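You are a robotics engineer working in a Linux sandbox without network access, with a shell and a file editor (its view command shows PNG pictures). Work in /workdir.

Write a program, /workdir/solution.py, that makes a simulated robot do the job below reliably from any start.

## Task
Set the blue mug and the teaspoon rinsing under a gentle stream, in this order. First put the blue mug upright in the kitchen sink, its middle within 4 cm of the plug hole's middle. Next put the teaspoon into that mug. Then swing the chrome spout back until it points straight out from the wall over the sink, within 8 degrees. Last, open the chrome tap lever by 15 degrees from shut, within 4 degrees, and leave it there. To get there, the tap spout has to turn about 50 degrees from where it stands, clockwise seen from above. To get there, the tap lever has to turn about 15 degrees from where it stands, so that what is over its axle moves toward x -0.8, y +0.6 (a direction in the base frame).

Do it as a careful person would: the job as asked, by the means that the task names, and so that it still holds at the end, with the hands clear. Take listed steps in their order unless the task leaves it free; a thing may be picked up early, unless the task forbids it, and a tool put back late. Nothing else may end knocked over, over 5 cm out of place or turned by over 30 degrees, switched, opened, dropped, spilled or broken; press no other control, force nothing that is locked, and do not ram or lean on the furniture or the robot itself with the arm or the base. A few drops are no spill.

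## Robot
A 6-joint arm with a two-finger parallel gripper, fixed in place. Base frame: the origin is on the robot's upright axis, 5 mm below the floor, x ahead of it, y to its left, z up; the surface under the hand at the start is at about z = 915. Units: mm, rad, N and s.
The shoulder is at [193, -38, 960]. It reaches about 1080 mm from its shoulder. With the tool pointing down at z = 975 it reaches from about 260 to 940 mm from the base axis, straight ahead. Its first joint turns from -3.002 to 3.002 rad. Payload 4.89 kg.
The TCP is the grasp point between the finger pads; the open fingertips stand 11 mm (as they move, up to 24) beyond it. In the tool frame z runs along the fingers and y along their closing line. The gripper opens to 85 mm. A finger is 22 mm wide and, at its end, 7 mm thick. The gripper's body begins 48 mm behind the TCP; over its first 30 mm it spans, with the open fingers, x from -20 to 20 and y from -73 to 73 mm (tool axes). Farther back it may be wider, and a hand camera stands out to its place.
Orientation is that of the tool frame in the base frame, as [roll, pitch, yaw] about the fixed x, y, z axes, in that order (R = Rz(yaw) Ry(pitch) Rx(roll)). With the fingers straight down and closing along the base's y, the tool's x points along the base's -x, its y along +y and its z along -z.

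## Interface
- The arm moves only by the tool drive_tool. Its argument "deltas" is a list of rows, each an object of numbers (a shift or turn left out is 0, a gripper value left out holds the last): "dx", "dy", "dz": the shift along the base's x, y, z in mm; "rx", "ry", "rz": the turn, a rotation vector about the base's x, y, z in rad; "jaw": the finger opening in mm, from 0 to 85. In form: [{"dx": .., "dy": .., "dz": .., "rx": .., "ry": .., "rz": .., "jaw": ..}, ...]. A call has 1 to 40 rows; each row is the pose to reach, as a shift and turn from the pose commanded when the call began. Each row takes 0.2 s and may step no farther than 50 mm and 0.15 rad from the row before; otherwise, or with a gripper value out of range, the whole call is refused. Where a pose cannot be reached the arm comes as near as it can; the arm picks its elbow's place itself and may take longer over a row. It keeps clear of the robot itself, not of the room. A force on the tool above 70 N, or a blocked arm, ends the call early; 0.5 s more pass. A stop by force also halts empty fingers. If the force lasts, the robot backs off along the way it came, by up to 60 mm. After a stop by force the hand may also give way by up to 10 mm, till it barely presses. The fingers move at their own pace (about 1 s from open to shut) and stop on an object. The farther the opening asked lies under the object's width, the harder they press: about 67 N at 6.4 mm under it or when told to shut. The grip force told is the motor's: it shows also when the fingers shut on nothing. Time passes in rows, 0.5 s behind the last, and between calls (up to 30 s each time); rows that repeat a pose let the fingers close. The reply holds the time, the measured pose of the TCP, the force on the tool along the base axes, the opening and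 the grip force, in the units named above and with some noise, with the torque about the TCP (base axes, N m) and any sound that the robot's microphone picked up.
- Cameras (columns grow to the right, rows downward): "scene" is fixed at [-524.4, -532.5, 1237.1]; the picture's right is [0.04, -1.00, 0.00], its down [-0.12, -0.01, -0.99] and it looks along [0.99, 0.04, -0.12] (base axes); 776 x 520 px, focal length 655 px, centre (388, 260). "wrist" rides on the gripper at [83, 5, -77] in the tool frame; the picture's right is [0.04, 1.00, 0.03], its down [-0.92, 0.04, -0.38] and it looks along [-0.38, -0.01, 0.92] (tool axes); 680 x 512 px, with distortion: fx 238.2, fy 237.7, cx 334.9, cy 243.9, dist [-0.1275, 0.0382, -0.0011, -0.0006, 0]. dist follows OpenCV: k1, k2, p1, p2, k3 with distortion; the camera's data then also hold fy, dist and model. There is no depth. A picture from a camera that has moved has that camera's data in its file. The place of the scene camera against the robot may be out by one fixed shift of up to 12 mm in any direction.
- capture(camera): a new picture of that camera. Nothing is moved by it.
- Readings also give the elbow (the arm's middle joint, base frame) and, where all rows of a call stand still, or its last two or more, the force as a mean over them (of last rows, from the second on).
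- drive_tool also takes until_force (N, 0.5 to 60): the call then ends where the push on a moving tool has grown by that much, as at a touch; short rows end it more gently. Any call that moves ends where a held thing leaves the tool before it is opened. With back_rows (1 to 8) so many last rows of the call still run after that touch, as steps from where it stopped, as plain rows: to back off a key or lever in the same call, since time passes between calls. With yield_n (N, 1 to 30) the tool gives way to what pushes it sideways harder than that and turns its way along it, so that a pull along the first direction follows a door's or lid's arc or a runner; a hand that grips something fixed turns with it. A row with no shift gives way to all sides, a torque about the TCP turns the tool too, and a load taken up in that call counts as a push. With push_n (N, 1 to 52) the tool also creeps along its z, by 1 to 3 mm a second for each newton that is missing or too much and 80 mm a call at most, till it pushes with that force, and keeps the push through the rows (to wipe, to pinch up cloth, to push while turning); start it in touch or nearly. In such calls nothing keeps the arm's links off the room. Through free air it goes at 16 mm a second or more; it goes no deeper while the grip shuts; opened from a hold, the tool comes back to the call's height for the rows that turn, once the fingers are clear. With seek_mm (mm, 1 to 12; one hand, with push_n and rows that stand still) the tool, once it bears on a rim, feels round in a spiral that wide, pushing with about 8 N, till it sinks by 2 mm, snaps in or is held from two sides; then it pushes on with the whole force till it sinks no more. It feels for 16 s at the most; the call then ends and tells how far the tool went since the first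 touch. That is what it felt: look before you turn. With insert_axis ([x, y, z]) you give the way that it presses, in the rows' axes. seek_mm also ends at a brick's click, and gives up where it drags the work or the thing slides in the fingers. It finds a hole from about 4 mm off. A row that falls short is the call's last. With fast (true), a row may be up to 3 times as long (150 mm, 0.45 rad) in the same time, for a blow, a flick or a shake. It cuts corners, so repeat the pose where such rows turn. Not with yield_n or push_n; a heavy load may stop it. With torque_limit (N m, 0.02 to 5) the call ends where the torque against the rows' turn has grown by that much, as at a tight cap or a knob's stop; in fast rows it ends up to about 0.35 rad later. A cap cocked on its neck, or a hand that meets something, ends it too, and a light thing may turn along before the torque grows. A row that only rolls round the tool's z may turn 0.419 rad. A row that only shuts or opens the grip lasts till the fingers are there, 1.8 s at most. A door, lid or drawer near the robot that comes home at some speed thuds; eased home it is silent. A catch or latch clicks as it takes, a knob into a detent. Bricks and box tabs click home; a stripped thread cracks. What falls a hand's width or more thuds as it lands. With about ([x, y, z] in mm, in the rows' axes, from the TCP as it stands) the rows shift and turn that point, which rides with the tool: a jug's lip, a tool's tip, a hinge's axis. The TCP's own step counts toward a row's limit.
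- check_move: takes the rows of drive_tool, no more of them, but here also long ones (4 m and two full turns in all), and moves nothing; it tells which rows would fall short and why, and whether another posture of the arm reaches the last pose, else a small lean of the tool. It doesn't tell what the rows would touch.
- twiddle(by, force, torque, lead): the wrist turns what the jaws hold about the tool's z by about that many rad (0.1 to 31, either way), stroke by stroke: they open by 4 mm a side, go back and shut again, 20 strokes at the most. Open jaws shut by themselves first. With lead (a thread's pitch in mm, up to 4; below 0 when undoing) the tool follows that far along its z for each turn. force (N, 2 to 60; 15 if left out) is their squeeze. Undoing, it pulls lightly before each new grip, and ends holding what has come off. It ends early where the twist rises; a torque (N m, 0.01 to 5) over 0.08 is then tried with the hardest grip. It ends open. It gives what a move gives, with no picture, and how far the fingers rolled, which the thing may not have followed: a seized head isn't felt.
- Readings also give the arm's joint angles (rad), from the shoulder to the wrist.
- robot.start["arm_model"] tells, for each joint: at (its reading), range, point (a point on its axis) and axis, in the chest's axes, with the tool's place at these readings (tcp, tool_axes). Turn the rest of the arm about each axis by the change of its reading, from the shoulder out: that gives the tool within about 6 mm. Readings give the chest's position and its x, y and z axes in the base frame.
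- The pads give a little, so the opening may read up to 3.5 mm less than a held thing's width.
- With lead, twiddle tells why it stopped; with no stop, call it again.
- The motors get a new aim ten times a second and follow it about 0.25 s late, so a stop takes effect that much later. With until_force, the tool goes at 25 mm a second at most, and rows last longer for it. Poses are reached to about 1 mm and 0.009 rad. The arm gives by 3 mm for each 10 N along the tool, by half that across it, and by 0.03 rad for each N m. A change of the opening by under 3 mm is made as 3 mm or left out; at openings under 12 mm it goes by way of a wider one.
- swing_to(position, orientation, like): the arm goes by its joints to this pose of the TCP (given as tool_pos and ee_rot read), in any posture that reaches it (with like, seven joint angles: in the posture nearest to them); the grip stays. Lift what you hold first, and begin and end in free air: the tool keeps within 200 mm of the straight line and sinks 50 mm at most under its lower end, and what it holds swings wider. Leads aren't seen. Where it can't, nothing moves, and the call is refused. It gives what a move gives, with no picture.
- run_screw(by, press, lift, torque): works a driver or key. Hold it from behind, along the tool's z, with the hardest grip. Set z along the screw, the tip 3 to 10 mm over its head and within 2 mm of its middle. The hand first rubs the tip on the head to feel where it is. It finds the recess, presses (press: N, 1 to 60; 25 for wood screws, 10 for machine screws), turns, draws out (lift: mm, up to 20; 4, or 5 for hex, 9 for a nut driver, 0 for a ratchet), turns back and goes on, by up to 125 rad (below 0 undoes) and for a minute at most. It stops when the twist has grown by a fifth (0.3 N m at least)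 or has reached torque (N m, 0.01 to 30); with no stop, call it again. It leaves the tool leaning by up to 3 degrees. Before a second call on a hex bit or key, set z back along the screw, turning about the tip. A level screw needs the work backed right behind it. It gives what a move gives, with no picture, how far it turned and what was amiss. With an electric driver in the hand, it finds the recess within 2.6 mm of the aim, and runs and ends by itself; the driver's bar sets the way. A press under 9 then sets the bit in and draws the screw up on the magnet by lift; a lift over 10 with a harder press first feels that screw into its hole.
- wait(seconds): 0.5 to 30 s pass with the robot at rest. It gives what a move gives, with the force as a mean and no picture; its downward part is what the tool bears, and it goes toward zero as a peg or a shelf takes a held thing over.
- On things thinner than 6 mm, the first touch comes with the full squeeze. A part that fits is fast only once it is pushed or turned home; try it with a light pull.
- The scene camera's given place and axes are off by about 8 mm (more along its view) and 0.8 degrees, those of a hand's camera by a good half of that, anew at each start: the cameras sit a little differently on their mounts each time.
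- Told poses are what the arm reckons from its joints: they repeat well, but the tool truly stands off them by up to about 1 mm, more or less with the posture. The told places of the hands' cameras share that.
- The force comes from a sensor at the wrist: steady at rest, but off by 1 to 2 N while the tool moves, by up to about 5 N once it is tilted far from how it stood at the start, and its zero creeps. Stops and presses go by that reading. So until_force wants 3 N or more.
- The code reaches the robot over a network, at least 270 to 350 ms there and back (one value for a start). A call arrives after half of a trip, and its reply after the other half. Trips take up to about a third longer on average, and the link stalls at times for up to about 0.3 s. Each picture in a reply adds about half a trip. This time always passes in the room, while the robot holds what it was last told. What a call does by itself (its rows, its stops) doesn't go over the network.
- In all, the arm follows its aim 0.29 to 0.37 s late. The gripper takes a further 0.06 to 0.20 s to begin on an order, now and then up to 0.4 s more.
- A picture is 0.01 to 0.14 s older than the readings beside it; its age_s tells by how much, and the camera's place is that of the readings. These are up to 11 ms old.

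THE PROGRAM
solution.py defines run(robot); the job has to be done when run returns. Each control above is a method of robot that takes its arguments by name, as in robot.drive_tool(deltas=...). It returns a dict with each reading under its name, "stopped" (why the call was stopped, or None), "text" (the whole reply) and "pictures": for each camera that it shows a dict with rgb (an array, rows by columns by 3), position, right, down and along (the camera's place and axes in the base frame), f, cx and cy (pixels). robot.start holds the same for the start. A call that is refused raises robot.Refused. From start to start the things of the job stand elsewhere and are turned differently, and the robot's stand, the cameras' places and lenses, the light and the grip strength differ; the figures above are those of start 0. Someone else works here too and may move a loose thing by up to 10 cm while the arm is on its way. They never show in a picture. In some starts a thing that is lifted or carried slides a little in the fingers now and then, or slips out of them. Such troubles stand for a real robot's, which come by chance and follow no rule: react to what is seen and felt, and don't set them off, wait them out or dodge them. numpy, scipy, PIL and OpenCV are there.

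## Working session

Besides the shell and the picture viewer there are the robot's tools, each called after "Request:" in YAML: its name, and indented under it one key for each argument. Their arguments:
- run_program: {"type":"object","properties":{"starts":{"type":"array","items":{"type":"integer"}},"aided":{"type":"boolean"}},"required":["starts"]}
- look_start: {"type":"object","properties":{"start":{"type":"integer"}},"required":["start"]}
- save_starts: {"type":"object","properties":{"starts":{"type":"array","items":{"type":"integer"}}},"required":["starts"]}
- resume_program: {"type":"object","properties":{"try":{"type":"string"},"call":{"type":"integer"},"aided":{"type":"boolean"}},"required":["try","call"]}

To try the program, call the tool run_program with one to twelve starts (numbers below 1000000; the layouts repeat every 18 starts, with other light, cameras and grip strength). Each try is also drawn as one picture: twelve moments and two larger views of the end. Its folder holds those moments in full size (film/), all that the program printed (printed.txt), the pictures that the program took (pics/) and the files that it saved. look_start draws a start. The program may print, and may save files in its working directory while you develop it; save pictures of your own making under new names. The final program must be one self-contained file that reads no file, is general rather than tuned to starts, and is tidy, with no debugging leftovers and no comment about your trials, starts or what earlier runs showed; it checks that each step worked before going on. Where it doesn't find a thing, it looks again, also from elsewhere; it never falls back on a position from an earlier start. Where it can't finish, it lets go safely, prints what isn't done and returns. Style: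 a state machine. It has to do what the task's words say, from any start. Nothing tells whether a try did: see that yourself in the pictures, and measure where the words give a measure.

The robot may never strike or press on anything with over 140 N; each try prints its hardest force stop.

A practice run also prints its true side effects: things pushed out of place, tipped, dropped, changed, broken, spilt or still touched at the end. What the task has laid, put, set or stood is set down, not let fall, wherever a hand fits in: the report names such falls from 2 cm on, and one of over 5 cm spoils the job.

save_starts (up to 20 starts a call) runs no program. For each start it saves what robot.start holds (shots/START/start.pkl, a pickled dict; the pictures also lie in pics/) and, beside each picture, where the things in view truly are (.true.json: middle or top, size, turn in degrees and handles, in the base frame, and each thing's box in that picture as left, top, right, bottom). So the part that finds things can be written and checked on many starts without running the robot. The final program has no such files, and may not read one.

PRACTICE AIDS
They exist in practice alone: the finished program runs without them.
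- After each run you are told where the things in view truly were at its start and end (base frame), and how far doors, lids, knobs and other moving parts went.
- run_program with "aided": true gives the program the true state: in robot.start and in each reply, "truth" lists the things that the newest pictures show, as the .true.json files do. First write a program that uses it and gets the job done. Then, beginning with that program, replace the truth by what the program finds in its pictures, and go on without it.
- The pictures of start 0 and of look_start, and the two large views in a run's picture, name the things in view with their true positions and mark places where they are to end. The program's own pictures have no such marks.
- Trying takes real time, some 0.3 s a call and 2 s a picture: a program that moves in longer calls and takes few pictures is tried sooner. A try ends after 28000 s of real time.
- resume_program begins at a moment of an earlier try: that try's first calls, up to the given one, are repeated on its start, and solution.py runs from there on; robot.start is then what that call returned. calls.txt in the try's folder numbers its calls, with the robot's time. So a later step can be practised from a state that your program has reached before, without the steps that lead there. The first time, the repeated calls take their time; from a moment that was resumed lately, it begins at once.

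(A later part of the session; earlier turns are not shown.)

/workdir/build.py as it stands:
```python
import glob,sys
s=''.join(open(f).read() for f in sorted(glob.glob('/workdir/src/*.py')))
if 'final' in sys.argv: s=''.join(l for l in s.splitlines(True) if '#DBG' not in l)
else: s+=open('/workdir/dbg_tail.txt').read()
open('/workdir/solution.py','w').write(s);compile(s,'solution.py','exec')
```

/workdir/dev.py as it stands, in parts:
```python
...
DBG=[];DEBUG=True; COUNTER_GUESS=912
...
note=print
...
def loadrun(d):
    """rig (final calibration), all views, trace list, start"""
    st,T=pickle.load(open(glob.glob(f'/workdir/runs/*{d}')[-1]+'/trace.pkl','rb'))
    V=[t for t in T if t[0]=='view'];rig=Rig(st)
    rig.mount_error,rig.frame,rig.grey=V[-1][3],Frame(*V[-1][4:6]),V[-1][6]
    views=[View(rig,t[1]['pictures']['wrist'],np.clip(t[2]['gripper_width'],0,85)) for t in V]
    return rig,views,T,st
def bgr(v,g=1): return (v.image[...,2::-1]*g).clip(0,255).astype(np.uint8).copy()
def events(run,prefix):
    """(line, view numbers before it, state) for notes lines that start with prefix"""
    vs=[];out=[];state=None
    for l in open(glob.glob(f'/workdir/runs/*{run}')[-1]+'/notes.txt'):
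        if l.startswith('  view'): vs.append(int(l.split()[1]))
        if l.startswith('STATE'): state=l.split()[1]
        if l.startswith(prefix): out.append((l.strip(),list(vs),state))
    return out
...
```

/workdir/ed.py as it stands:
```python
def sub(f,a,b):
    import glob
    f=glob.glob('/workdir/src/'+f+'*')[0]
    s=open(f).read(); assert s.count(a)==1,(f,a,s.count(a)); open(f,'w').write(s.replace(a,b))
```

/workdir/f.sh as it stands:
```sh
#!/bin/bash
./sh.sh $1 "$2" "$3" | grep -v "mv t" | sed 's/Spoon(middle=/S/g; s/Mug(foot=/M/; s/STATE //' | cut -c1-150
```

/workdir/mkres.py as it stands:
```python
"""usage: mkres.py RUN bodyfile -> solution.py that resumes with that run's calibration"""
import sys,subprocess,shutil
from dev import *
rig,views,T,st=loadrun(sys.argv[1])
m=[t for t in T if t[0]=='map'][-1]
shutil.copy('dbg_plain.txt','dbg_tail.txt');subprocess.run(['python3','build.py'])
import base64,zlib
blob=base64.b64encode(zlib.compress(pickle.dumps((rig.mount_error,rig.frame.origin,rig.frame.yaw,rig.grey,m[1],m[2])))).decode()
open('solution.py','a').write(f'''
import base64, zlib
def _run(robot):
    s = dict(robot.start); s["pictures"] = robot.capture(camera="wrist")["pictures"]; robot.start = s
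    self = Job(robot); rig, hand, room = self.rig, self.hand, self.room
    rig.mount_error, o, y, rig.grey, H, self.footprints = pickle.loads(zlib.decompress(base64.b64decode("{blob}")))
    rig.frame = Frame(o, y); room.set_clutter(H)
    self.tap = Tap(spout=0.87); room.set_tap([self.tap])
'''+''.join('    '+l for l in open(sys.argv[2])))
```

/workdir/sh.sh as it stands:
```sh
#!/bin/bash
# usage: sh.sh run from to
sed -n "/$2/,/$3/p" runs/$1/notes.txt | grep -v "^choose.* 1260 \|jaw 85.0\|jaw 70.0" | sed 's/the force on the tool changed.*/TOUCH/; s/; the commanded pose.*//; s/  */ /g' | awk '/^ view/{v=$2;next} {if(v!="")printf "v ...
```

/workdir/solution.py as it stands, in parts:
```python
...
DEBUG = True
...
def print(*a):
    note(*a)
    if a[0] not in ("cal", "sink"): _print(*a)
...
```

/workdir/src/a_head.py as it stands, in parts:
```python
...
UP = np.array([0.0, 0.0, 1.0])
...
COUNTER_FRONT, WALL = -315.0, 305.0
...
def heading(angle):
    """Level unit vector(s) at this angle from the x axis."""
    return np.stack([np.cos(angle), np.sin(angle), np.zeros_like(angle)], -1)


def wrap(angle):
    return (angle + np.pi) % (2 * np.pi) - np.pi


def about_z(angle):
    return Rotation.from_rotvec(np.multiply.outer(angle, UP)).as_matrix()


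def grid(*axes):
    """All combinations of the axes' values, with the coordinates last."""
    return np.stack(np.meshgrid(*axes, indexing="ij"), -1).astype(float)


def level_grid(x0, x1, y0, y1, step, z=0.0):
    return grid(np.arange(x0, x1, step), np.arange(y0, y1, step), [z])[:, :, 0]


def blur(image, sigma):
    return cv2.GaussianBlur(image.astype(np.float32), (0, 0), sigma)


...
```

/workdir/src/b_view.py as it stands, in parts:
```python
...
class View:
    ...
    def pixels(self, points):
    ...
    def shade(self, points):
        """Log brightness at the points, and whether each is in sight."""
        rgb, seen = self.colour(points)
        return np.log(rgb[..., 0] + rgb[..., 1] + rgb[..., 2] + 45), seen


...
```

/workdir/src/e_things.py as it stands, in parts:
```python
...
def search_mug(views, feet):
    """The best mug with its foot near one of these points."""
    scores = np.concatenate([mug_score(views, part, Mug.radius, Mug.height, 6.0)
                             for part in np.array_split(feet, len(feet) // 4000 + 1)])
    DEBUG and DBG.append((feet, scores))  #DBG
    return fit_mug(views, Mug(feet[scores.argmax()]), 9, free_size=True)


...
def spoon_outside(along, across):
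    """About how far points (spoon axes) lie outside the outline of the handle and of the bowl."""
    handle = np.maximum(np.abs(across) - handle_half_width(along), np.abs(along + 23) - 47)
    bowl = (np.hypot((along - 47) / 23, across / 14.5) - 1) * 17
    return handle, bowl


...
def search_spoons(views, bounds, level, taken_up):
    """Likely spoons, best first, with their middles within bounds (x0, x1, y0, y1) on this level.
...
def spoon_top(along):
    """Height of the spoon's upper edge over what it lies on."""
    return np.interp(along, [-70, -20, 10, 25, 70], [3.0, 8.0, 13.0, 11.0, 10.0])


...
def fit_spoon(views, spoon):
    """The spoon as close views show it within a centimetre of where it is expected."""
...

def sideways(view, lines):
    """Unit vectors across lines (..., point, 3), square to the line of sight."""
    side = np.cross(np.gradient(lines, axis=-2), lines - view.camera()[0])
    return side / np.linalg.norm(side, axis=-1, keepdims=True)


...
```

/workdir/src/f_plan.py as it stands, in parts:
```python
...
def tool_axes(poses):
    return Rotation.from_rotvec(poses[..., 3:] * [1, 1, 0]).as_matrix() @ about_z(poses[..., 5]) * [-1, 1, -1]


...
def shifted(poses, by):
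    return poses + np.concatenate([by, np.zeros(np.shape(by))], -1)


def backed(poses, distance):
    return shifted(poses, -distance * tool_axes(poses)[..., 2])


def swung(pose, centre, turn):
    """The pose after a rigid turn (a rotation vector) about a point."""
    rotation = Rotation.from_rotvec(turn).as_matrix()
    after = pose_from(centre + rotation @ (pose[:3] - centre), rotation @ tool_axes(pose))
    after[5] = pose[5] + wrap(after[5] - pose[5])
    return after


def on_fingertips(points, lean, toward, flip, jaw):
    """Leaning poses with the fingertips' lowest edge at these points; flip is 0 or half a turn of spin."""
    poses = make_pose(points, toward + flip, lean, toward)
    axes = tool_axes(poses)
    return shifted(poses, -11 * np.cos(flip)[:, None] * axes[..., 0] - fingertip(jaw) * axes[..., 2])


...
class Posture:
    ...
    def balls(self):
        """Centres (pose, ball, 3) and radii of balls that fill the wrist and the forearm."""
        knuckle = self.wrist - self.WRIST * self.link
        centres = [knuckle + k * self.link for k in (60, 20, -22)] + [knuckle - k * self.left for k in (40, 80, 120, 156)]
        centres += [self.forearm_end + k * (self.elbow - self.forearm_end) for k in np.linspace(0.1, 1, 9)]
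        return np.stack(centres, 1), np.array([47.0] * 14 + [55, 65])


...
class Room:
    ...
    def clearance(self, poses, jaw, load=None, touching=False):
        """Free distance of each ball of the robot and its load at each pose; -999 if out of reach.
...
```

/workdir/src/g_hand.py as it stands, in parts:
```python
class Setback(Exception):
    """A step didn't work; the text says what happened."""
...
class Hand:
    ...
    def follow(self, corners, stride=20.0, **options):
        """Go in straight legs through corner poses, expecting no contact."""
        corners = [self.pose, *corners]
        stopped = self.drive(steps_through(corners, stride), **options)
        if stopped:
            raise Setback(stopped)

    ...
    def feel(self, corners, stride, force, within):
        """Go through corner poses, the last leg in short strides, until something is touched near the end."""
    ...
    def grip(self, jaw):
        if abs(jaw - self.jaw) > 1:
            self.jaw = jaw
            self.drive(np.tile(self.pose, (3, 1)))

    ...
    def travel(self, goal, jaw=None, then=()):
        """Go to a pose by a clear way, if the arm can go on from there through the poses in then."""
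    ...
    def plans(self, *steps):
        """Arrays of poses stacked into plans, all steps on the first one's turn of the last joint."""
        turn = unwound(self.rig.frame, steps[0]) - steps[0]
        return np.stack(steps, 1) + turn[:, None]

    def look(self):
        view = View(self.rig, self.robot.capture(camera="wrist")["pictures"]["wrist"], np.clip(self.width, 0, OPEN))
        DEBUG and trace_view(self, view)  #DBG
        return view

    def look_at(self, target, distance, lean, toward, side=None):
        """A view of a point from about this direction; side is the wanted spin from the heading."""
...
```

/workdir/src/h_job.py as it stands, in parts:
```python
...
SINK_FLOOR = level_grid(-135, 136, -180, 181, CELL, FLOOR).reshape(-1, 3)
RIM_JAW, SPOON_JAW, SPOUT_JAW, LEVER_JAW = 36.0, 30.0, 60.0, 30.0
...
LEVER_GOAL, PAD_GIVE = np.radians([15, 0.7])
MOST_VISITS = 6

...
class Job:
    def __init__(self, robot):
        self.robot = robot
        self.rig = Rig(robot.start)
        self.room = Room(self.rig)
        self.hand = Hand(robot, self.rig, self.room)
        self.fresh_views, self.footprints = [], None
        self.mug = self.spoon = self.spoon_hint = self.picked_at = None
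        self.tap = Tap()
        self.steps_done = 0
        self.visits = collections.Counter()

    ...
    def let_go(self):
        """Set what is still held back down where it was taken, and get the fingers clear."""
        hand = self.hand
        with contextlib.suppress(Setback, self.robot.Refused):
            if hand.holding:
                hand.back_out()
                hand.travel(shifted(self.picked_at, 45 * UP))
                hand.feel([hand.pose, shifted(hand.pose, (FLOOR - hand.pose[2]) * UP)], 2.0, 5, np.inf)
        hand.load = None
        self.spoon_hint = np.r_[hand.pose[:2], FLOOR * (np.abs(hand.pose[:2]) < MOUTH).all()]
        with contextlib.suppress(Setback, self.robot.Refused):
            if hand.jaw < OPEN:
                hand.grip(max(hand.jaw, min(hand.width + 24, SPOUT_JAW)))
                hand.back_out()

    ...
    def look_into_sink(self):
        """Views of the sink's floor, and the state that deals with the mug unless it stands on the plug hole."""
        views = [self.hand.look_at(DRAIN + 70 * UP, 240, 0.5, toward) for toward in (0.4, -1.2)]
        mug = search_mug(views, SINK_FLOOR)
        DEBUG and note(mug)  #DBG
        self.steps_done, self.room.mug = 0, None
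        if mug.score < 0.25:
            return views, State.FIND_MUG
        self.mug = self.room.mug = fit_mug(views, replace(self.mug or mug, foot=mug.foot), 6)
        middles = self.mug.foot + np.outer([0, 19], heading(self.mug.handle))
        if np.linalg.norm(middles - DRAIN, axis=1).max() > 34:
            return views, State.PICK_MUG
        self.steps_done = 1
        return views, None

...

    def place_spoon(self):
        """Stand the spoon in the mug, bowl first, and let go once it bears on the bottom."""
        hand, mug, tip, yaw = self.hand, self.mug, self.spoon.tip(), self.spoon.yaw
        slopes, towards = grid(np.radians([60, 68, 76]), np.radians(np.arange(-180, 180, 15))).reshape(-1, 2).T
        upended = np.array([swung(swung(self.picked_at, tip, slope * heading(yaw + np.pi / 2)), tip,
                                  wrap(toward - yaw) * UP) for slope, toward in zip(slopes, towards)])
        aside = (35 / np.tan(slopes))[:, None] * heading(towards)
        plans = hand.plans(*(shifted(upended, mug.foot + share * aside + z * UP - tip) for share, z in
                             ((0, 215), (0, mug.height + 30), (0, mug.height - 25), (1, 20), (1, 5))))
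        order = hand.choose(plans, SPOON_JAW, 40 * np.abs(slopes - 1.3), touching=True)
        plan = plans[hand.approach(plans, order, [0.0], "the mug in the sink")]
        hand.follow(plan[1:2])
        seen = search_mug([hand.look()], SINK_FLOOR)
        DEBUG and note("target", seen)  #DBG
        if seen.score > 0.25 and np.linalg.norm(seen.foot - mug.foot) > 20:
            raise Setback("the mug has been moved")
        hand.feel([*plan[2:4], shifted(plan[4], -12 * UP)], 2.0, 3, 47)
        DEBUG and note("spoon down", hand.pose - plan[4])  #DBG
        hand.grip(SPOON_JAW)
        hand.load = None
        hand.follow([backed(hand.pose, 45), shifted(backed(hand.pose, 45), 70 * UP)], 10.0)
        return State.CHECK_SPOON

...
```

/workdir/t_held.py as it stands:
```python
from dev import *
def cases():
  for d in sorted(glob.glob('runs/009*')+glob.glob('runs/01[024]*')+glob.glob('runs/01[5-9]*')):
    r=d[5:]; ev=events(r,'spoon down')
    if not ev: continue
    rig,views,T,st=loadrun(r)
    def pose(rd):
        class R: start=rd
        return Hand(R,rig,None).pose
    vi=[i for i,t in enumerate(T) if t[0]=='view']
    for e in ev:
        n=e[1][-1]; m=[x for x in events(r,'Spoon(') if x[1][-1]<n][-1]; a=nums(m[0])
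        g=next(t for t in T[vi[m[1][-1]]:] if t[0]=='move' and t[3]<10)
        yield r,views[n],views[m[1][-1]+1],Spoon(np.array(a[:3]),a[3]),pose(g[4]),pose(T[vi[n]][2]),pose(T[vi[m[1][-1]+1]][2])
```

```bash
cd /workdir && ./f.sh 009_start188 "FIND_SPOON" "touch" | head -8; grep capture runs/009_start188/calls.txt | sed -n 38,39p
cat > /tmp/body.py <<'E'
def find(at):
    views = [hand.look_at(at, 200, 0.3, toward) for toward in (2.0, 0.6)]
    g = search_spoons(views, np.repeat(at[:2], 2) + np.tile([-110, 110], 2), 0.0, self.taken_up)[0]
    return fit_spoon(views, g)
s = find(np.array([-200.,410,0])); home = s.middle + [20,0,0]
for lean, back, jaw in [(35,32,0),(35,32,6),(35,22,0),(35,22,5),(20,32,0),(20,32,6),(20,42,0),(20,42,6),(35,42,0),(35,42,6),(35,32,0),(35,32,6)]:
    note("TRY", lean, back, jaw)
    def plan_for(s):
        g = on_fingertips(s.middle - np.outer([back], heading(s.yaw)), np.radians([lean]), s.yaw, np.ones(1)*np.pi, SPOON_JAW)
        return hand.plans(backed(shifted(g, 20 * UP), 40), shifted(g, 20 * UP), g)[0]
    if not hand.travel(plan_for(s)[0], 70.0): note("no way"); continue
    s = fit_spoon([hand.look()], s); plan = plan_for(s)
    hand.grip(SPOON_JAW)
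    hand.feel([plan[1], shifted(plan[2], 7 * UP), shifted(plan[2], -10 * UP)], 1.0, 4, 17)
    hand.grip(float(jaw)); at = hand.pose
    note("GRIP", hand.width, hand.reading["finger_force"]); hand.look()
    try:
        p = plan[0]
        hand.follow(plan[1::-1], 10.0)
        hand.follow([shifted(p, np.array(d, float)) for d in [(0,0,80),(0,0,0)]*3 + [(40,0,0),(-40,0,0)]*2 + [(0,0,0)]], 40.0)
    except Setback as e: note("LOST")
    hand.look()
    note("UP", hand.width)
    if hand.width > jaw + .7:
        to = shifted(at, home - s.middle)
        hand.follow([shifted(to, 20 * UP), shifted(to, 1 * UP)], 10.0)
        hand.grip(30.0); hand.follow([shifted(to, 40 * UP)]); s = replace(s, middle=home)
    else:
        s = find(s.middle)
E
python3 mkres.py 009_start188 /tmp/body.py
```

```text
FIND_SPOON
v35 guess S[-196. 402. 0.] yaw=4.76 score=0.31) S[-204. 300. 0.] yaw=1.26 score=0.11) S[-200. 462. 0.] yaw=1.62 score=0.07)
v37 close S[-196. 402. 0.] yaw=4.76 score=0.31) S[-197.91 401.74 0. ] yaw=4.77 score=0.39)
PICK_SPOON
choose 31 40 44.938 38.735 [-200.26 444.02 25.38 -0.61 -0.03 1.63]
v38 S[-198.47 401.01 0. ] yaw=4.76 score=0.42)
touch [ 0.19 -0.2 0.87 -0. -0. 0. ]
FIND_SPOON
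123 183.3 s capture
127 191.9 s capture
```

Request:
resume_program:
  try: "009_start188"
  call: 123

```text
start 188: the program crashed; ended at 260 s after 48 calls; force stops 0; side effects: the hand isn't clear of spoon; picture: runs/015_start188/film.png
truly, at the start (base frame, mm): mug middle [702.0, -135.0, 954.0], turned -40.0 degrees; sink bowl inside top [381.0, -581.0, 736.0], turned -128.0 degrees; teaspoon middle [477.0, -143.0, 913.0], turned -125.0 degrees; tap spout middle [489.0, -743.0, 1179.0], turned to 50.0 degrees (shut 0.0, open 60.0); tap lever middle [528.0, -774.0, 978.0], turned to 0.0 degrees (shut 0.0, open 40.0)
truly, at the end (base frame, mm): mug middle [419.0, -612.0, 784.0], turned -41.0 degrees; teaspoon middle [556.0, -71.0, 914.0], turned -110.0 degrees; tap spout middle [489.0, -743.0, 1179.0], turned to 50.0 degrees (shut 0.0, open 60.0); tap lever middle [528.0, -774.0, 978.0], turned to 0.0 degrees (shut 0.0, open 40.0); mug middle [644.0, 66.0, 954.0], turned -79.0 degrees; kettle switch middle [777.0, -150.0, 944.0], turned to 0.0 degrees (shut 0.0, open 14.0); kettle middle [809.0, -244.0, 1020.0], turned -175.0 degrees; kettle base middle [840.0, -241.0, 918.0], turned -175.0 degrees; toaster lever middle [933.0, -4.0, 1033.0], slid to -0.0 (shut 0.0, open 76.0); kettle lid middle [837.0, -242.0, 1121.0], turned to -0.0 degrees (shut 0.0, open 82.0); toaster middle [964.0, 3.0, 1001.0], turned -78.0 degrees
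truly, parts that move: tap spout turns from 0 (shut) to 60 (open) degrees: 50 at the start, 50 to 50 on the way, 50 at the end; tap lever turns from 0 (shut) to 40 (open) degrees: 0 at the start, 0 to 0 on the way, 0 at the end; kettle lid turns from 0 (shut) to 82 (open) degrees: -0 at the start, -0 to -0 on the way, -0 at the end; kettle switch turns from 0 (shut) to 14 (open) degrees: 0 at the start, 0 to 0 on the way, 0 at the end; toaster browning dial turns from 0 (shut) to 250 (open) degrees: 100 at the start, 100 to 100 on the way, 100 at the end; toaster lever slides from 0 (shut) to 76 (open) mm: -0 at the start, -0 to -0 on the way, -0 at the end; toaster cancel button slides from 0 (shut) to 2 (open) mm: -0 at the start, -0 to -0 on the way, -0 at the end
Traceback (most recent call last):
  File "solution.py", line 1536, in run
    try: _run(Spy(robot))
         ~~~~^^^^^^^^^^^^
  File "solution.py", line 1559, in _run
    hand.feel([plan[1], shifted(plan[2], 7 * UP), shifted(plan[2], -10 * UP)], 1.0, 4, 17)
    ~~~~~~~~~^^^^^^^^^^^^^^^^^^^^^^^^^^^^^^^^^^^^^^^^^^^^^^^^^^^^^^^^^^^^^^^^^^^^^^^^^^^^^
  File "solution.py", line 970, in feel
    raise Setback("something was in the way")
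<run_path>.Setback: something was in the way
```

```bash
cd /workdir && grep "^TRY\|^GRIP\|^UP\|no way\|LOST" runs/015_start188/notes.txt | tr '\n' ' ' | sed 's/TRY/\nTRY/g'; python3 - <<'E'
from dev import *
rig,views,T,st=loadrun('015_start188')
ims=[]
for l,vs,_ in events('015_start188','UP'):
    ims.append(np.vstack([bgr(views[n],1.3)[90:370,275:395] for n in vs[-2:]]))
cv2.imwrite('v/a.png',np.hstack(ims))
E
```

```text
TRY 35 32 0 GRIP 8.0 54.9 LOST UP 0.0 
TRY 35 32 6 GRIP 8.0 40.9 LOST UP 4.9 
TRY 35 22 0 
```

View /workdir/v/a.png

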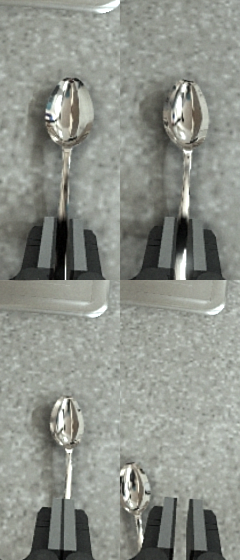

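```bash
cd /workdir && ./f.sh 014_start209 "FIND_SPOON" "touch" | head -6; grep capture runs/014_start209/calls.txt | sed -n 42,43p
sed -i 's/^s = find.*/s = find(np.array([-195.,315,0])); home = s.middle + [60,50,0]/; s/^    hand.feel(\(.*\))$/    try: hand.feel(\1)\n    except Setback: hand.follow(plan[:1]); s = find(s.middle); continue/' /tmp/body.py; python3 mkres.py 014_start209 /tmp/body.py
```

```text
FIND_SPOON
v39 guess S[-194. 314. 0.] yaw=0.16 score=0.32) S[-254. 304. 0.] yaw=3.35 score=0.13) S[ 86. 272. 0.] yaw=3.04 score=0.09)
v41 close S[-192. 312. 0.] yaw=0.21 score=0.41) S[-193.65 309.99 0. ] yaw=0.25 score=0.27)
PICK_SPOON
choose 20 40 44.938 40.926 [-226.74 301.68 25.67 0.13 -0.51 0.25]
v42 S[-192.92 314.62 0. ] yaw=0.18 score=0.25)
146 231.5 s capture
150 237.3 s capture
```

Request:
resume_program:
  try: "014_start209"
  call: 146

```text
start 209: the program ran to its end; ended at 277 s after 21 calls; force stops 0; side effects: none; picture: runs/016_start209/film.png
truly, at the start (base frame, mm): mug middle [628.0, 301.0, 964.0], turned -56.0 degrees; sink bowl inside top [682.0, -158.0, 746.0], turned -87.0 degrees; teaspoon middle [471.0, 146.0, 923.0], turned 13.0 degrees; tap spout middle [870.0, -209.0, 1188.0], turned to 50.0 degrees (shut 0.0, open 60.0); tap lever middle [920.0, -206.0, 988.0], turned to 0.0 degrees (shut 0.0, open 40.0)
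truly, at the end (base frame, mm): mug middle [722.0, -168.0, 794.0], turned -49.0 degrees; sink bowl inside top [682.0, -158.0, 746.0], turned -87.0 degrees; teaspoon middle [529.0, 195.0, 923.0], turned 13.0 degrees; tap spout middle [870.0, -209.0, 1188.0], turned to 50.0 degrees (shut 0.0, open 60.0); tap lever middle [920.0, -206.0, 988.0], turned to 0.0 degrees (shut 0.0, open 40.0); mug middle [459.0, 414.0, 964.0], turned -37.0 degrees; energy drink can middle [738.0, 186.0, 977.0], turned 99.0 degrees; noodle cup middle [557.0, 462.0, 966.0], turned -50.0 degrees; kettle switch middle [744.0, 337.0, 954.0], turned to 0.0 degrees (shut 0.0, open 14.0); toaster browning dial middle [639.0, 504.0, 954.0], turned to 100.0 degrees (shut 0.0, open 250.0); kettle middle [844.0, 332.0, 1030.0], turned -107.0 degrees; kettle base middle [853.0, 362.0, 928.0], turned -107.0 degrees; kettle lid middle [852.0, 358.0, 1131.0], turned to -0.0 degrees (shut 0.0, open 82.0); plug middle [898.0, 48.0, 932.0], turned -90.0 degrees
truly, parts that move: tap spout turns from 0 (shut) to 60 (open) degrees: 50 at the start, 50 to 50 on the way, 50 at the end; tap lever turns from 0 (shut) to 40 (open) degrees: 0 at the start, 0 to 0 on the way, 0 at the end; kettle lid turns from 0 (shut) to 82 (open) degrees: -0 at the start, -0 to -0 on the way, -0 at the end; kettle switch turns from 0 (shut) to 14 (open) degrees: 0 at the start, 0 to 0 on the way, 0 at the end; toaster lever slides from 0 (shut) to 76 (open) mm: -0 at the start, -0 to -0 on the way, -0 at the end; toaster browning dial turns from 0 (shut) to 250 (open) degrees: 100 at the start, 100 to 100 on the way, 100 at the end
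```

```bash
cd /workdir && grep "^TRY\|^GRIP\|^UP\|no way\|LOST" runs/016_start209/notes.txt | tr '\n' ' ' | sed 's/TRY/\nTRY/g'; python3 - <<'E'
from dev import *
rig,views,T,st=loadrun('016_start209')
ims=[]
for l,vs,_ in events('016_start209','UP'):
    ims.append(np.vstack([bgr(views[n],1.3)[90:370,275:395] for n in vs[-2:]]))
cv2.imwrite('v/a.png',np.hstack(ims))
E
```

```text
TRY 35 32 0 GRIP 7.9 56.7 UP 7.9 
TRY 35 32 6 no way 
TRY 35 22 0 no way 
TRY 35 22 5 no way 
TRY 20 32 0 no way 
TRY 20 32 6 no way 
TRY 20 42 0 no way 
TRY 20 42 6 no way 
TRY 35 42 0 no way 
TRY 35 42 6 no way 
TRY 35 32 0 no way 
TRY 35 32 6 no way 
```

View /workdir/v/a.png

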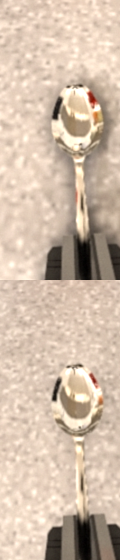

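```bash
cd /workdir && sed -i 's/home = s.middle + \[60,50,0\]/home = s.middle + [0,0,0]/' /tmp/body.py; python3 mkres.py 014_start209 /tmp/body.py
```

```text
(no output)
```

Request:
resume_program:
  try: "014_start209"
  call: 146

```text
start 209: the program ran to its end; ended at 275 s after 25 calls; force stops 0; side effects: none; picture: runs/017_start209/film.png
truly, at the start (base frame, mm): mug middle [628.0, 301.0, 964.0], turned -56.0 degrees; sink bowl inside top [682.0, -158.0, 746.0], turned -87.0 degrees; teaspoon middle [471.0, 146.0, 923.0], turned 13.0 degrees; tap spout middle [870.0, -209.0, 1188.0], turned to 50.0 degrees (shut 0.0, open 60.0); tap lever middle [920.0, -206.0, 988.0], turned to 0.0 degrees (shut 0.0, open 40.0)
truly, at the end (base frame, mm): mug middle [722.0, -168.0, 794.0], turned -49.0 degrees; sink bowl inside top [682.0, -158.0, 746.0], turned -87.0 degrees; teaspoon middle [428.0, 140.0, 923.0], turned -2.0 degrees; tap spout middle [870.0, -209.0, 1188.0], turned to 50.0 degrees (shut 0.0, open 60.0); tap lever middle [920.0, -206.0, 988.0], turned to 0.0 degrees (shut 0.0, open 40.0); mug middle [459.0, 414.0, 964.0], turned -37.0 degrees; energy drink can middle [738.0, 186.0, 977.0], turned 99.0 degrees; noodle cup middle [557.0, 462.0, 966.0], turned -50.0 degrees
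truly, parts that move: tap spout turns from 0 (shut) to 60 (open) degrees: 50 at the start, 50 to 50 on the way, 50 at the end; tap lever turns from 0 (shut) to 40 (open) degrees: 0 at the start, 0 to 0 on the way, 0 at the end; kettle switch turns from 0 (shut) to 14 (open) degrees: 0 at the start, 0 to 0 on the way, 0 at the end; toaster browning dial turns from 0 (shut) to 250 (open) degrees: 100 at the start, 100 to 100 on the way, 100 at the end; kettle lid turns from 0 (shut) to 82 (open) degrees: -0 at the start, -0 to -0 on the way, -0 at the end
```

```bash
cd /workdir && grep "^TRY\|^GRIP\|^UP\|no way\|LOST" runs/017_start209/notes.txt | tr '\n' ' ' | sed 's/TRY/\nTRY/g'; python3 - <<'E'
from dev import *
rig,views,T,st=loadrun('017_start209')
ims=[]
for l,vs,_ in events('017_start209','UP'):
    ims.append(np.vstack([bgr(views[n],1.0)[90:370,275:395] for n in vs[-2:]]))
cv2.imwrite('v/a.png',np.hstack(ims))
E
```

```text
TRY 35 32 0 GRIP 7.9 56.7 LOST UP 0.0 
TRY 35 32 6 no way 
TRY 35 22 0 no way 
TRY 35 22 5 no way 
TRY 20 32 0 no way 
TRY 20 32 6 no way 
TRY 20 42 0 no way 
TRY 20 42 6 no way 
TRY 35 42 0 no way 
TRY 35 42 6 no way 
TRY 35 32 0 no way 
TRY 35 32 6 no way 
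```

View /workdir/v/a.png

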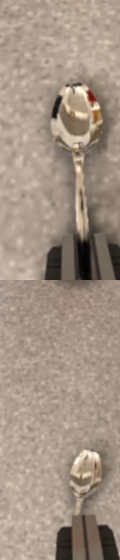

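```bash
cd /workdir && sed -n 75,100p src/b_view.py; cat > /tmp/h.py <<'E'
from t_held import *
C=list(cases())
th=np.arange(-30,91,3)
flat=level_grid(-80,81,-24,25,1.5).reshape(-1,3); flat=flat[(flat[:,0]>28)|(flat[:,0]<-50)]; flat[:,2]=spoon_top(flat[:,0])-1
out=np.minimum(*spoon_outside(flat[:,0],flat[:,1])); ins=out<0.5; ring=(out>3.5)&(out<9)
ims=[]
for r,v,v0,s,at,now,now0 in C:
    piv=backed(at,-20)[:3]; P=s.middle+flat@about_z(s.yaw).T; S=[]
    g=np.log(blur(v.image[...,:3].sum(-1),0.8)+60); busy=np.tanh(blur(np.abs(np.gradient(g,axis=1)),1.5)/0.04)
    def pts(t,sl=0,sd=0):
        a=shifted(swung(swung(at,piv,-np.radians(t)*heading(s.yaw+np.pi/2)),piv,sd/80*UP),-sl*heading(s.yaw)); c=tool_axes(a)@tool_axes(now).T
        return now[:3]+(P-a[:3])@c
    for t in th:
        q=[]
        for sl in (-3,3):
          for sd in (-1.5,1.5):
            p=pts(t,sl,sd); px=v.pixels(p).reshape(-1,2); seen=v.shade(p)[1]
            b=ndimage.map_coordinates(busy,px.T[::-1],order=1)
            m=lambda k:(b*seen)[k].sum()/max(seen[k].sum(),50)
            q.append(m(ins)-m(ring))
        S.append(max(q))
    S=np.array(S);k=S.argmax()
    print(r,'flip',int(abs(wrap(at[5]-s.yaw))>1.5),'lean',round(np.degrees(np.hypot(*at[3:5]))),'best',th[k],S[k].round(2),'at0',S[abs(th)<7].max().round(2),'other',S[abs(th-th[k])>15].max().round(2))
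    im=bgr(v); im[v.image[...,3]<.5,2]+=40
    for x,y in v.pixels(pts(th[k]))[abs(out-2.5)<.4].reshape(-1,2): cv2.circle(im,(int(x+.5),int(y+.5)),0,(0,255,0))
    ims.append(im[40:350,270:400])
cv2.imwrite('v/a.png',np.vstack([np.hstack(ims[:12]),np.hstack(ims[12:24])]))
E
python3 - < /tmp/h.py
```

```text
                         y * radial + 2 * p2 * x * y + p1 * (r2 + 2 * y * y)], -1)
        bent[(r2 >= 4.0) | (depth <= 1.0)] = -9.0
        return (bent * self.rig.focal + self.rig.centre).reshape(np.shape(points)[:-1] + (2,))

    def colour(self, points):
        """RGB at the points, and whether each is in sight."""
        pixels = self.pixels(points).reshape(-1, 2)
        block = np.resize(pixels, (len(pixels) // 256 + 1, 256, 2))
        read = cv2.remap(self.image, block, None, cv2.INTER_LINEAR).reshape(-1, 4)
        read = read[:len(pixels)].reshape(np.shape(points)[:-1] + (4,))
        return read[..., :3], read[..., 3] > 0.99

    def shade(self, points):
        """Log brightness at the points, and whether each is in sight."""
        rgb, seen = self.colour(points)
        return np.log(rgb[..., 0] + rgb[..., 1] + rgb[..., 2] + 45), seen


def match_speckle(views, reach):
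    """Patches of counter seen twice: both views' numbers and both rays (camera axes)."""
    step, half = 2.0, 13
    plane = level_grid(-340, 260, -460, 860, step)
    span = half + reach
    spots = [(i, j) for i in range(span, plane.shape[0] - span, 20) for j in range(span, plane.shape[1] - span, 20)
             if abs(plane[i, j, 1]) > 290 or plane[i, j, 0] < -245]
    details, wholes = [], []
009_start181 flip 1 lean 35 best -3 0.44 at0 0.44 other 0.41
009_start182 flip 0 lean 30 best -6 0.87 at0 0.87 other 0.59
009_start185 flip 1 lean 35 best 78 0.44 at0 0.39 other 0.39
009_start186 flip 0 lean 35 best 3 0.76 at0 0.76 other 0.57
009_start188 flip 1 lean 35 best -3 0.52 at0 0.52 other 0.4
009_start189 flip 1 lean 35 best -9 0.42 at0 0.41 other 0.41
009_start191 flip 0 lean 30 best -3 0.87 at0 0.87 other 0.72
009_start193 flip 0 lean 10 best 3 0.52 at0 0.52 other 0.47
009_start194 flip 0 lean 35 best 3 0.79 at0 0.79 other 0.65
009_start195 flip 0 lean 30 best -3 0.79 at0 0.79 other 0.6
009_start196 flip 1 lean 35 best 72 0.45 at0 0.43 other 0.43
009_start197 flip 0 lean 35 best -3 0.83 at0 0.83 other 0.54
010_start185 flip 1 lean 10 best 3 0.46 at0 0.46 other 0.39
012_start180 flip 1 lean 20 best -3 0.47 at0 0.47 other 0.4
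012_start183 flip 1 lean 10 best 3 0.46 at0 0.46 other 0.42
012_start184 flip 1 lean 15 best -3 0.49 at0 0.49 other 0.43
012_start187 flip 1 lean 15 best -3 0.43 at0 0.43 other 0.36
012_start190 flip 1 lean 10 best 3 0.51 at0 0.51 other 0.4
014_start192 flip 0 lean 30 best 39 0.01 at0 -0.01 other 0.0
014_start196 flip 1 lean 10 best 0 0.51 at0 0.51 other 0.42
014_start202 flip 1 lean 15 best 0 0.47 at0 0.47 other 0.36
014_start206 flip 1 lean 10 best 12 0.52 at0 0.49 other 0.45
014_start209 flip 1 lean 20 best 69 0.52 at0 0.19 other 0.24
014_start209 flip 1 lean 25 best 3 0.46 at0 0.46 other 0.38
```

View /workdir/v/a.png

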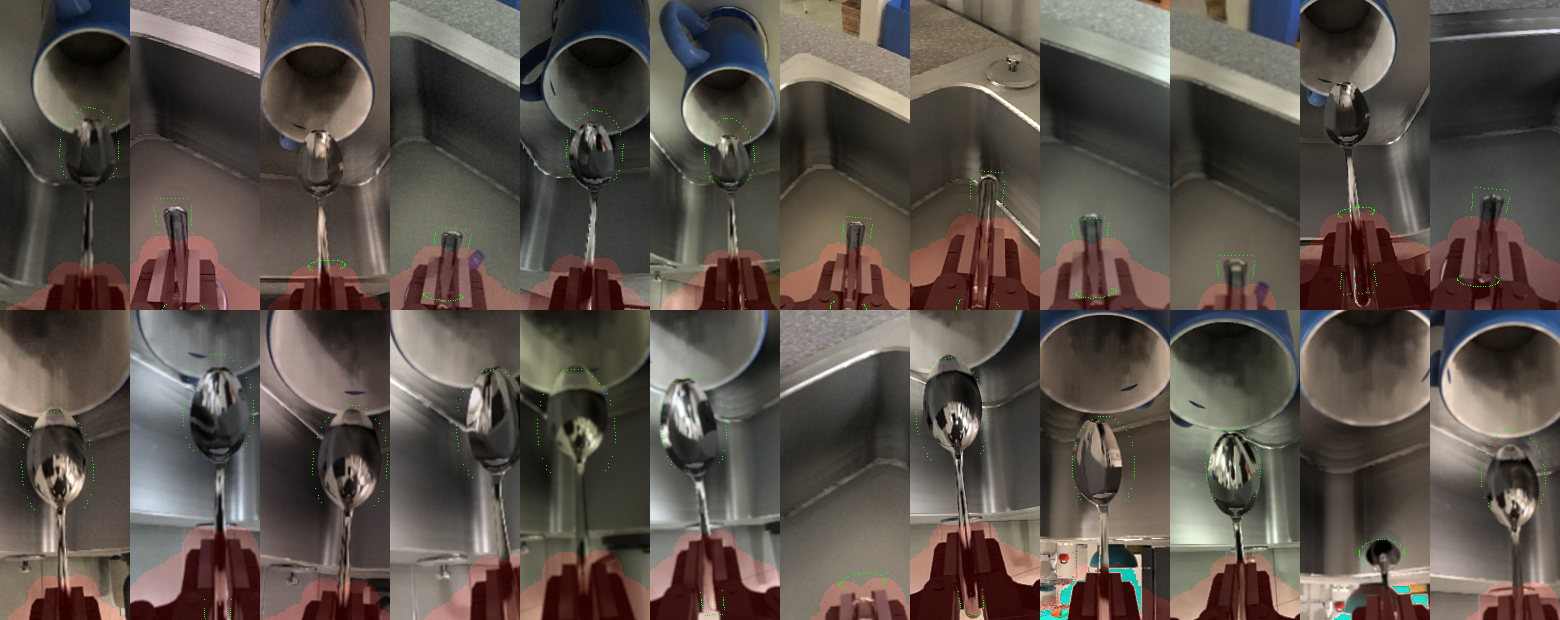

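```bash
cd /workdir && python3 - <<'E'
from ed import sub
sub('e','''def sideways(view, lines):''','''def held_spoon_score(view, middle, axes):
    """How well the ends of a spoon with these axes (rows) show before the smooth sink; 1 if they are hidden."""
    flat = level_grid(-80, 81, -24, 25, 1.0)
    along, across = flat[..., 0], flat[..., 1]
    flat[..., 2] = spoon_top(along)
    outside = np.minimum(*spoon_outside(along, across))
    scores = []
    for shift in grid([-5, 0, 5], [-2, 2], [-5, 0, 5]).reshape(-1, 3):
        shade, seen = view.shade(middle + (flat + shift) @ axes)
        streaks = np.tanh(blur(np.abs(np.gradient(blur(shade, 0.5), axis=1)), 0.8) / 0.08)
        inner, outer = (seen & (np.abs(along + 11) > 39) & part for part in (outside < 0.5, np.abs(outside - 6) < 3))
        if inner.sum() > 100:
            scores.append(streaks[inner].mean() - streaks[outer].mean())
    return max(scores) if len(scores) > 9 else 1.0


def sideways(view, lines):''')
sub('f','np.array([47.0] * 14 + [55, 65])','np.array([47.0] * 4 + [55, 67, 67, 55] + [47] * 6 + [55, 65])')
sub('h','if mug.score < 0.25:\n            return views','if mug.score < 0.15:\n            return views')
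sub('h','MOST_VISITS = 6','MOST_VISITS = 8')
sub('h','''        seen = search_mug([hand.look()], SINK_FLOOR)
        DEBUG and note("target", seen)  #DBG
        if seen.score > 0.25 and np.linalg.norm(seen.foot - mug.foot) > 20:
            raise Setback("the mug has been moved")
''','''        amiss = self.amiss_over_mug()
        if amiss:
            hand.follow(plan[:1])
            raise Setback(amiss)
''')
sub('h','''    def place_spoon(self):''','''    def amiss_over_mug(self):
        """What the camera shows that would make the spoon miss the mug, or None."""
        view, pose, spoon = self.hand.look(), self.hand.pose, self.spoon
        seen = search_mug([view], SINK_FLOOR)
        if seen.score > 0.25 and np.linalg.norm(seen.foot - self.mug.foot) > 20:
            return "the mug has been moved"
        carry = tool_axes(self.picked_at) @ tool_axes(pose).T
        middle = pose[:3] + (spoon.middle - self.picked_at[:3]) @ carry
        DEBUG and note("target", seen, held_spoon_score(view, middle, about_z(spoon.yaw).T @ carry))  #DBG
        if self.regrips < MOST_REGRIPS and held_spoon_score(view, middle, about_z(spoon.yaw).T @ carry) < 0.27:
            self.regrips += 1
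            return "the teaspoon has turned in the fingers"
        return None

    def place_spoon(self):''')
sub('h','MOST_VISITS = 8','MOST_VISITS, MOST_REGRIPS = 8, 2')
sub('h','self.steps_done = 0\n        self.visits','self.steps_done = self.regrips = 0\n        self.visits')
sub('h','''                hand.travel(shifted(self.picked_at, 45 * UP))
''','''                any(hand.travel(shifted(self.picked_at, height * UP)) for height in (120, 45))
''')
sub('h','''        hand.follow(plan[1::-1], 10.0)
        DEBUG and hand.look()  #DBG
''','''        # Near the counter's edge the spoon is lifted inward, so that it doesn't hang over the floor.
        inward = shifted(plan[1], np.array([50.0, 0, 25]))
        go_inward = self.spoon.middle[0] < COUNTER_FRONT + 140 and (
            self.room.clearance(inward[None], hand.jaw, hand.load).min() > 15)
        hand.follow([plan[1], inward if go_inward else plan[0]], 10.0)
        DEBUG and hand.look()  #DBG
''')
E
python3 - <<'E'
from t_held import *
for r,v,v0,s,at,now,now0 in cases():
    o=[]
    for t in (0,-15,-25,-40):
        a=swung(at,backed(at,-20)[:3],-np.radians(t)*heading(s.yaw+np.pi/2))
        c=tool_axes(a)@tool_axes(now).T
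        o.append(round(float(held_spoon_score(v,now[:3]+(s.middle-a[:3])@c,about_z(s.yaw).T@c)),2))
    print(r[-3:],int(abs(wrap(at[5]-s.yaw))>1.5),o,end='; ')
E
```

```text
181 1 [0.4, 0.37, 0.2, 0.11]; 182 0 [0.82, 0.8, 0.72, 0.58]; 185 1 [0.38, 0.34, 0.24, 0.23]; 186 0 [0.72, 0.61, 0.44, 0.34]; 188 1 [0.52, 0.41, 0.29, 0.15]; 189 1 [0.36, 0.37, 0.27, 0.07]; 191 0 [0.81, 0.81, 0.77, 0.66]; 193 0 [0.36, 0.36, 0.35, 0.34]; 194 0 [0.7, 0.71, 0.65, 0.55]; 195 0 [0.74, 0.74, 0.65, 0.52]; 196 1 [0.42, 0.37, 0.28, 0.21]; 197 0 [0.78, 0.82, 0.7, 0.58]; 185 1 [0.44, 0.41, 0.39, 0.28]; 180 1 [0.45, 0.42, 0.4, 0.35]; 183 1 [0.45, 0.44, 0.42, 0.34]; 184 1 [0.5, 0.48, 0.46, 0.3]; 187 1 [0.43, 0.42, 0.35, 0.23]; 190 1 [0.51, 0.39, 0.32, 0.26]; 192 0 [-0.01, -0.01, -0.01, -0.01]; 196 1 [0.48, 0.44, 0.39, 0.36]; 202 1 [0.46, 0.4, 0.29, 0.22]; 206 1 [0.45, 0.41, 0.33, 0.2]; 209 1 [0.19, 0.13, 0.11, 0.19]; 209 1 [0.43, 0.37, 0.4, 0.41]; 
```

```bash
cd /workdir && ./f.sh 014_start192 practice CHECK_SPOUT | tail -22 | cut -c1-130; python3 - <<'E'
from dev import *
r='014_start192';rig,views,T,st=loadrun(r)
n=events(r,'spoon down')[0][1][-1]
ims=[bgr(views[k])[60:380,150:520] for k in range(n-2,n+4)]
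cv2.imwrite('v/a.png',np.vstack([np.hstack(ims[:3]),np.hstack(ims[3:])]));print(rig.eye,rig.eye_axes[2])
E
```

```text
FIND_SPOON
v49 close S[-97.63 258.13 0. ] yaw=3.35 score=0.11) S[-93.98 266.85 0. ] yaw=3.26 score=0.23)
v51 close S[ 4. 260. 0.] yaw=0.05 score=0.25) S[ 7.54 266.34 0. ] yaw=-0.05 score=0.25)
v53 close S[-156. 260. 0.] yaw=3.19 score=0.18) S[-155.08 266.45 0. ] yaw=3.09 score=0.21)
v55 close S[ 24. 42. -170.] yaw=3.09 score=0.13) S[ 20.83 45.4 -170. ] yaw=2.99 score=0.13)
v57 close S[ 162. 130. -170.] yaw=1.47 score=0.21) S[ 164.01 133.99 -170. ] yaw=1.59 score=0.21)
v69 guess S[124. 272. 0.] yaw=3.09 score=0.07) S[ 56. 670. 0.] yaw=5.86 score=0.07) S[ 54. 400. 0.] yaw=4.35 score=0.07)
v71 close S[-102. 270. 0.] yaw=3.14 score=0.09) S[-95.08 272.51 0. ] yaw=3.14 score=0.17)
v73 close S[ -40. -22. -170.] yaw=4.29 score=0.31) S[ -37.68 -16.45 -170. ] yaw=4.44 score=0.16)
v75 close S[ -34. -10. -170.] yaw=1.15 score=0.42) S[ -34.6 -15.13 -170. ] yaw=1.11 score=0.21)
PICK_SPOON
choose 26 40 39.163 27.686 [ -49.69 -45.73 -144.33 0.47 -0.23 1.11]
v76 S[ -37.61 -20.66 -170. ] yaw=1.18 score=0.26)
touch [ 0.17 0. -0.14 -0. -0. -0. ]
v77 PLACE_SPOON
choose 49 72 29.047 24.955 [ 31.58 1.56 -61.61 -0.7 0.4 1.05]
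v78 target M[-144. -189. -170.] radius=39.0 height=95.0 handle=0.0 score=0.0)
spoon down [-0.35 -0.27 17.74 0. 0. -0. ]
CHECK_SPOON
v80 M[ 29.79 1.8 -170. ] radius=36.55 height=89.66 handle=0.21 score=0.49)
v81 bottom 1.497
CHECK_SPOUT
[ 85.2    1.52 -82.3 ] [-0.38 -0.    0.93]
```

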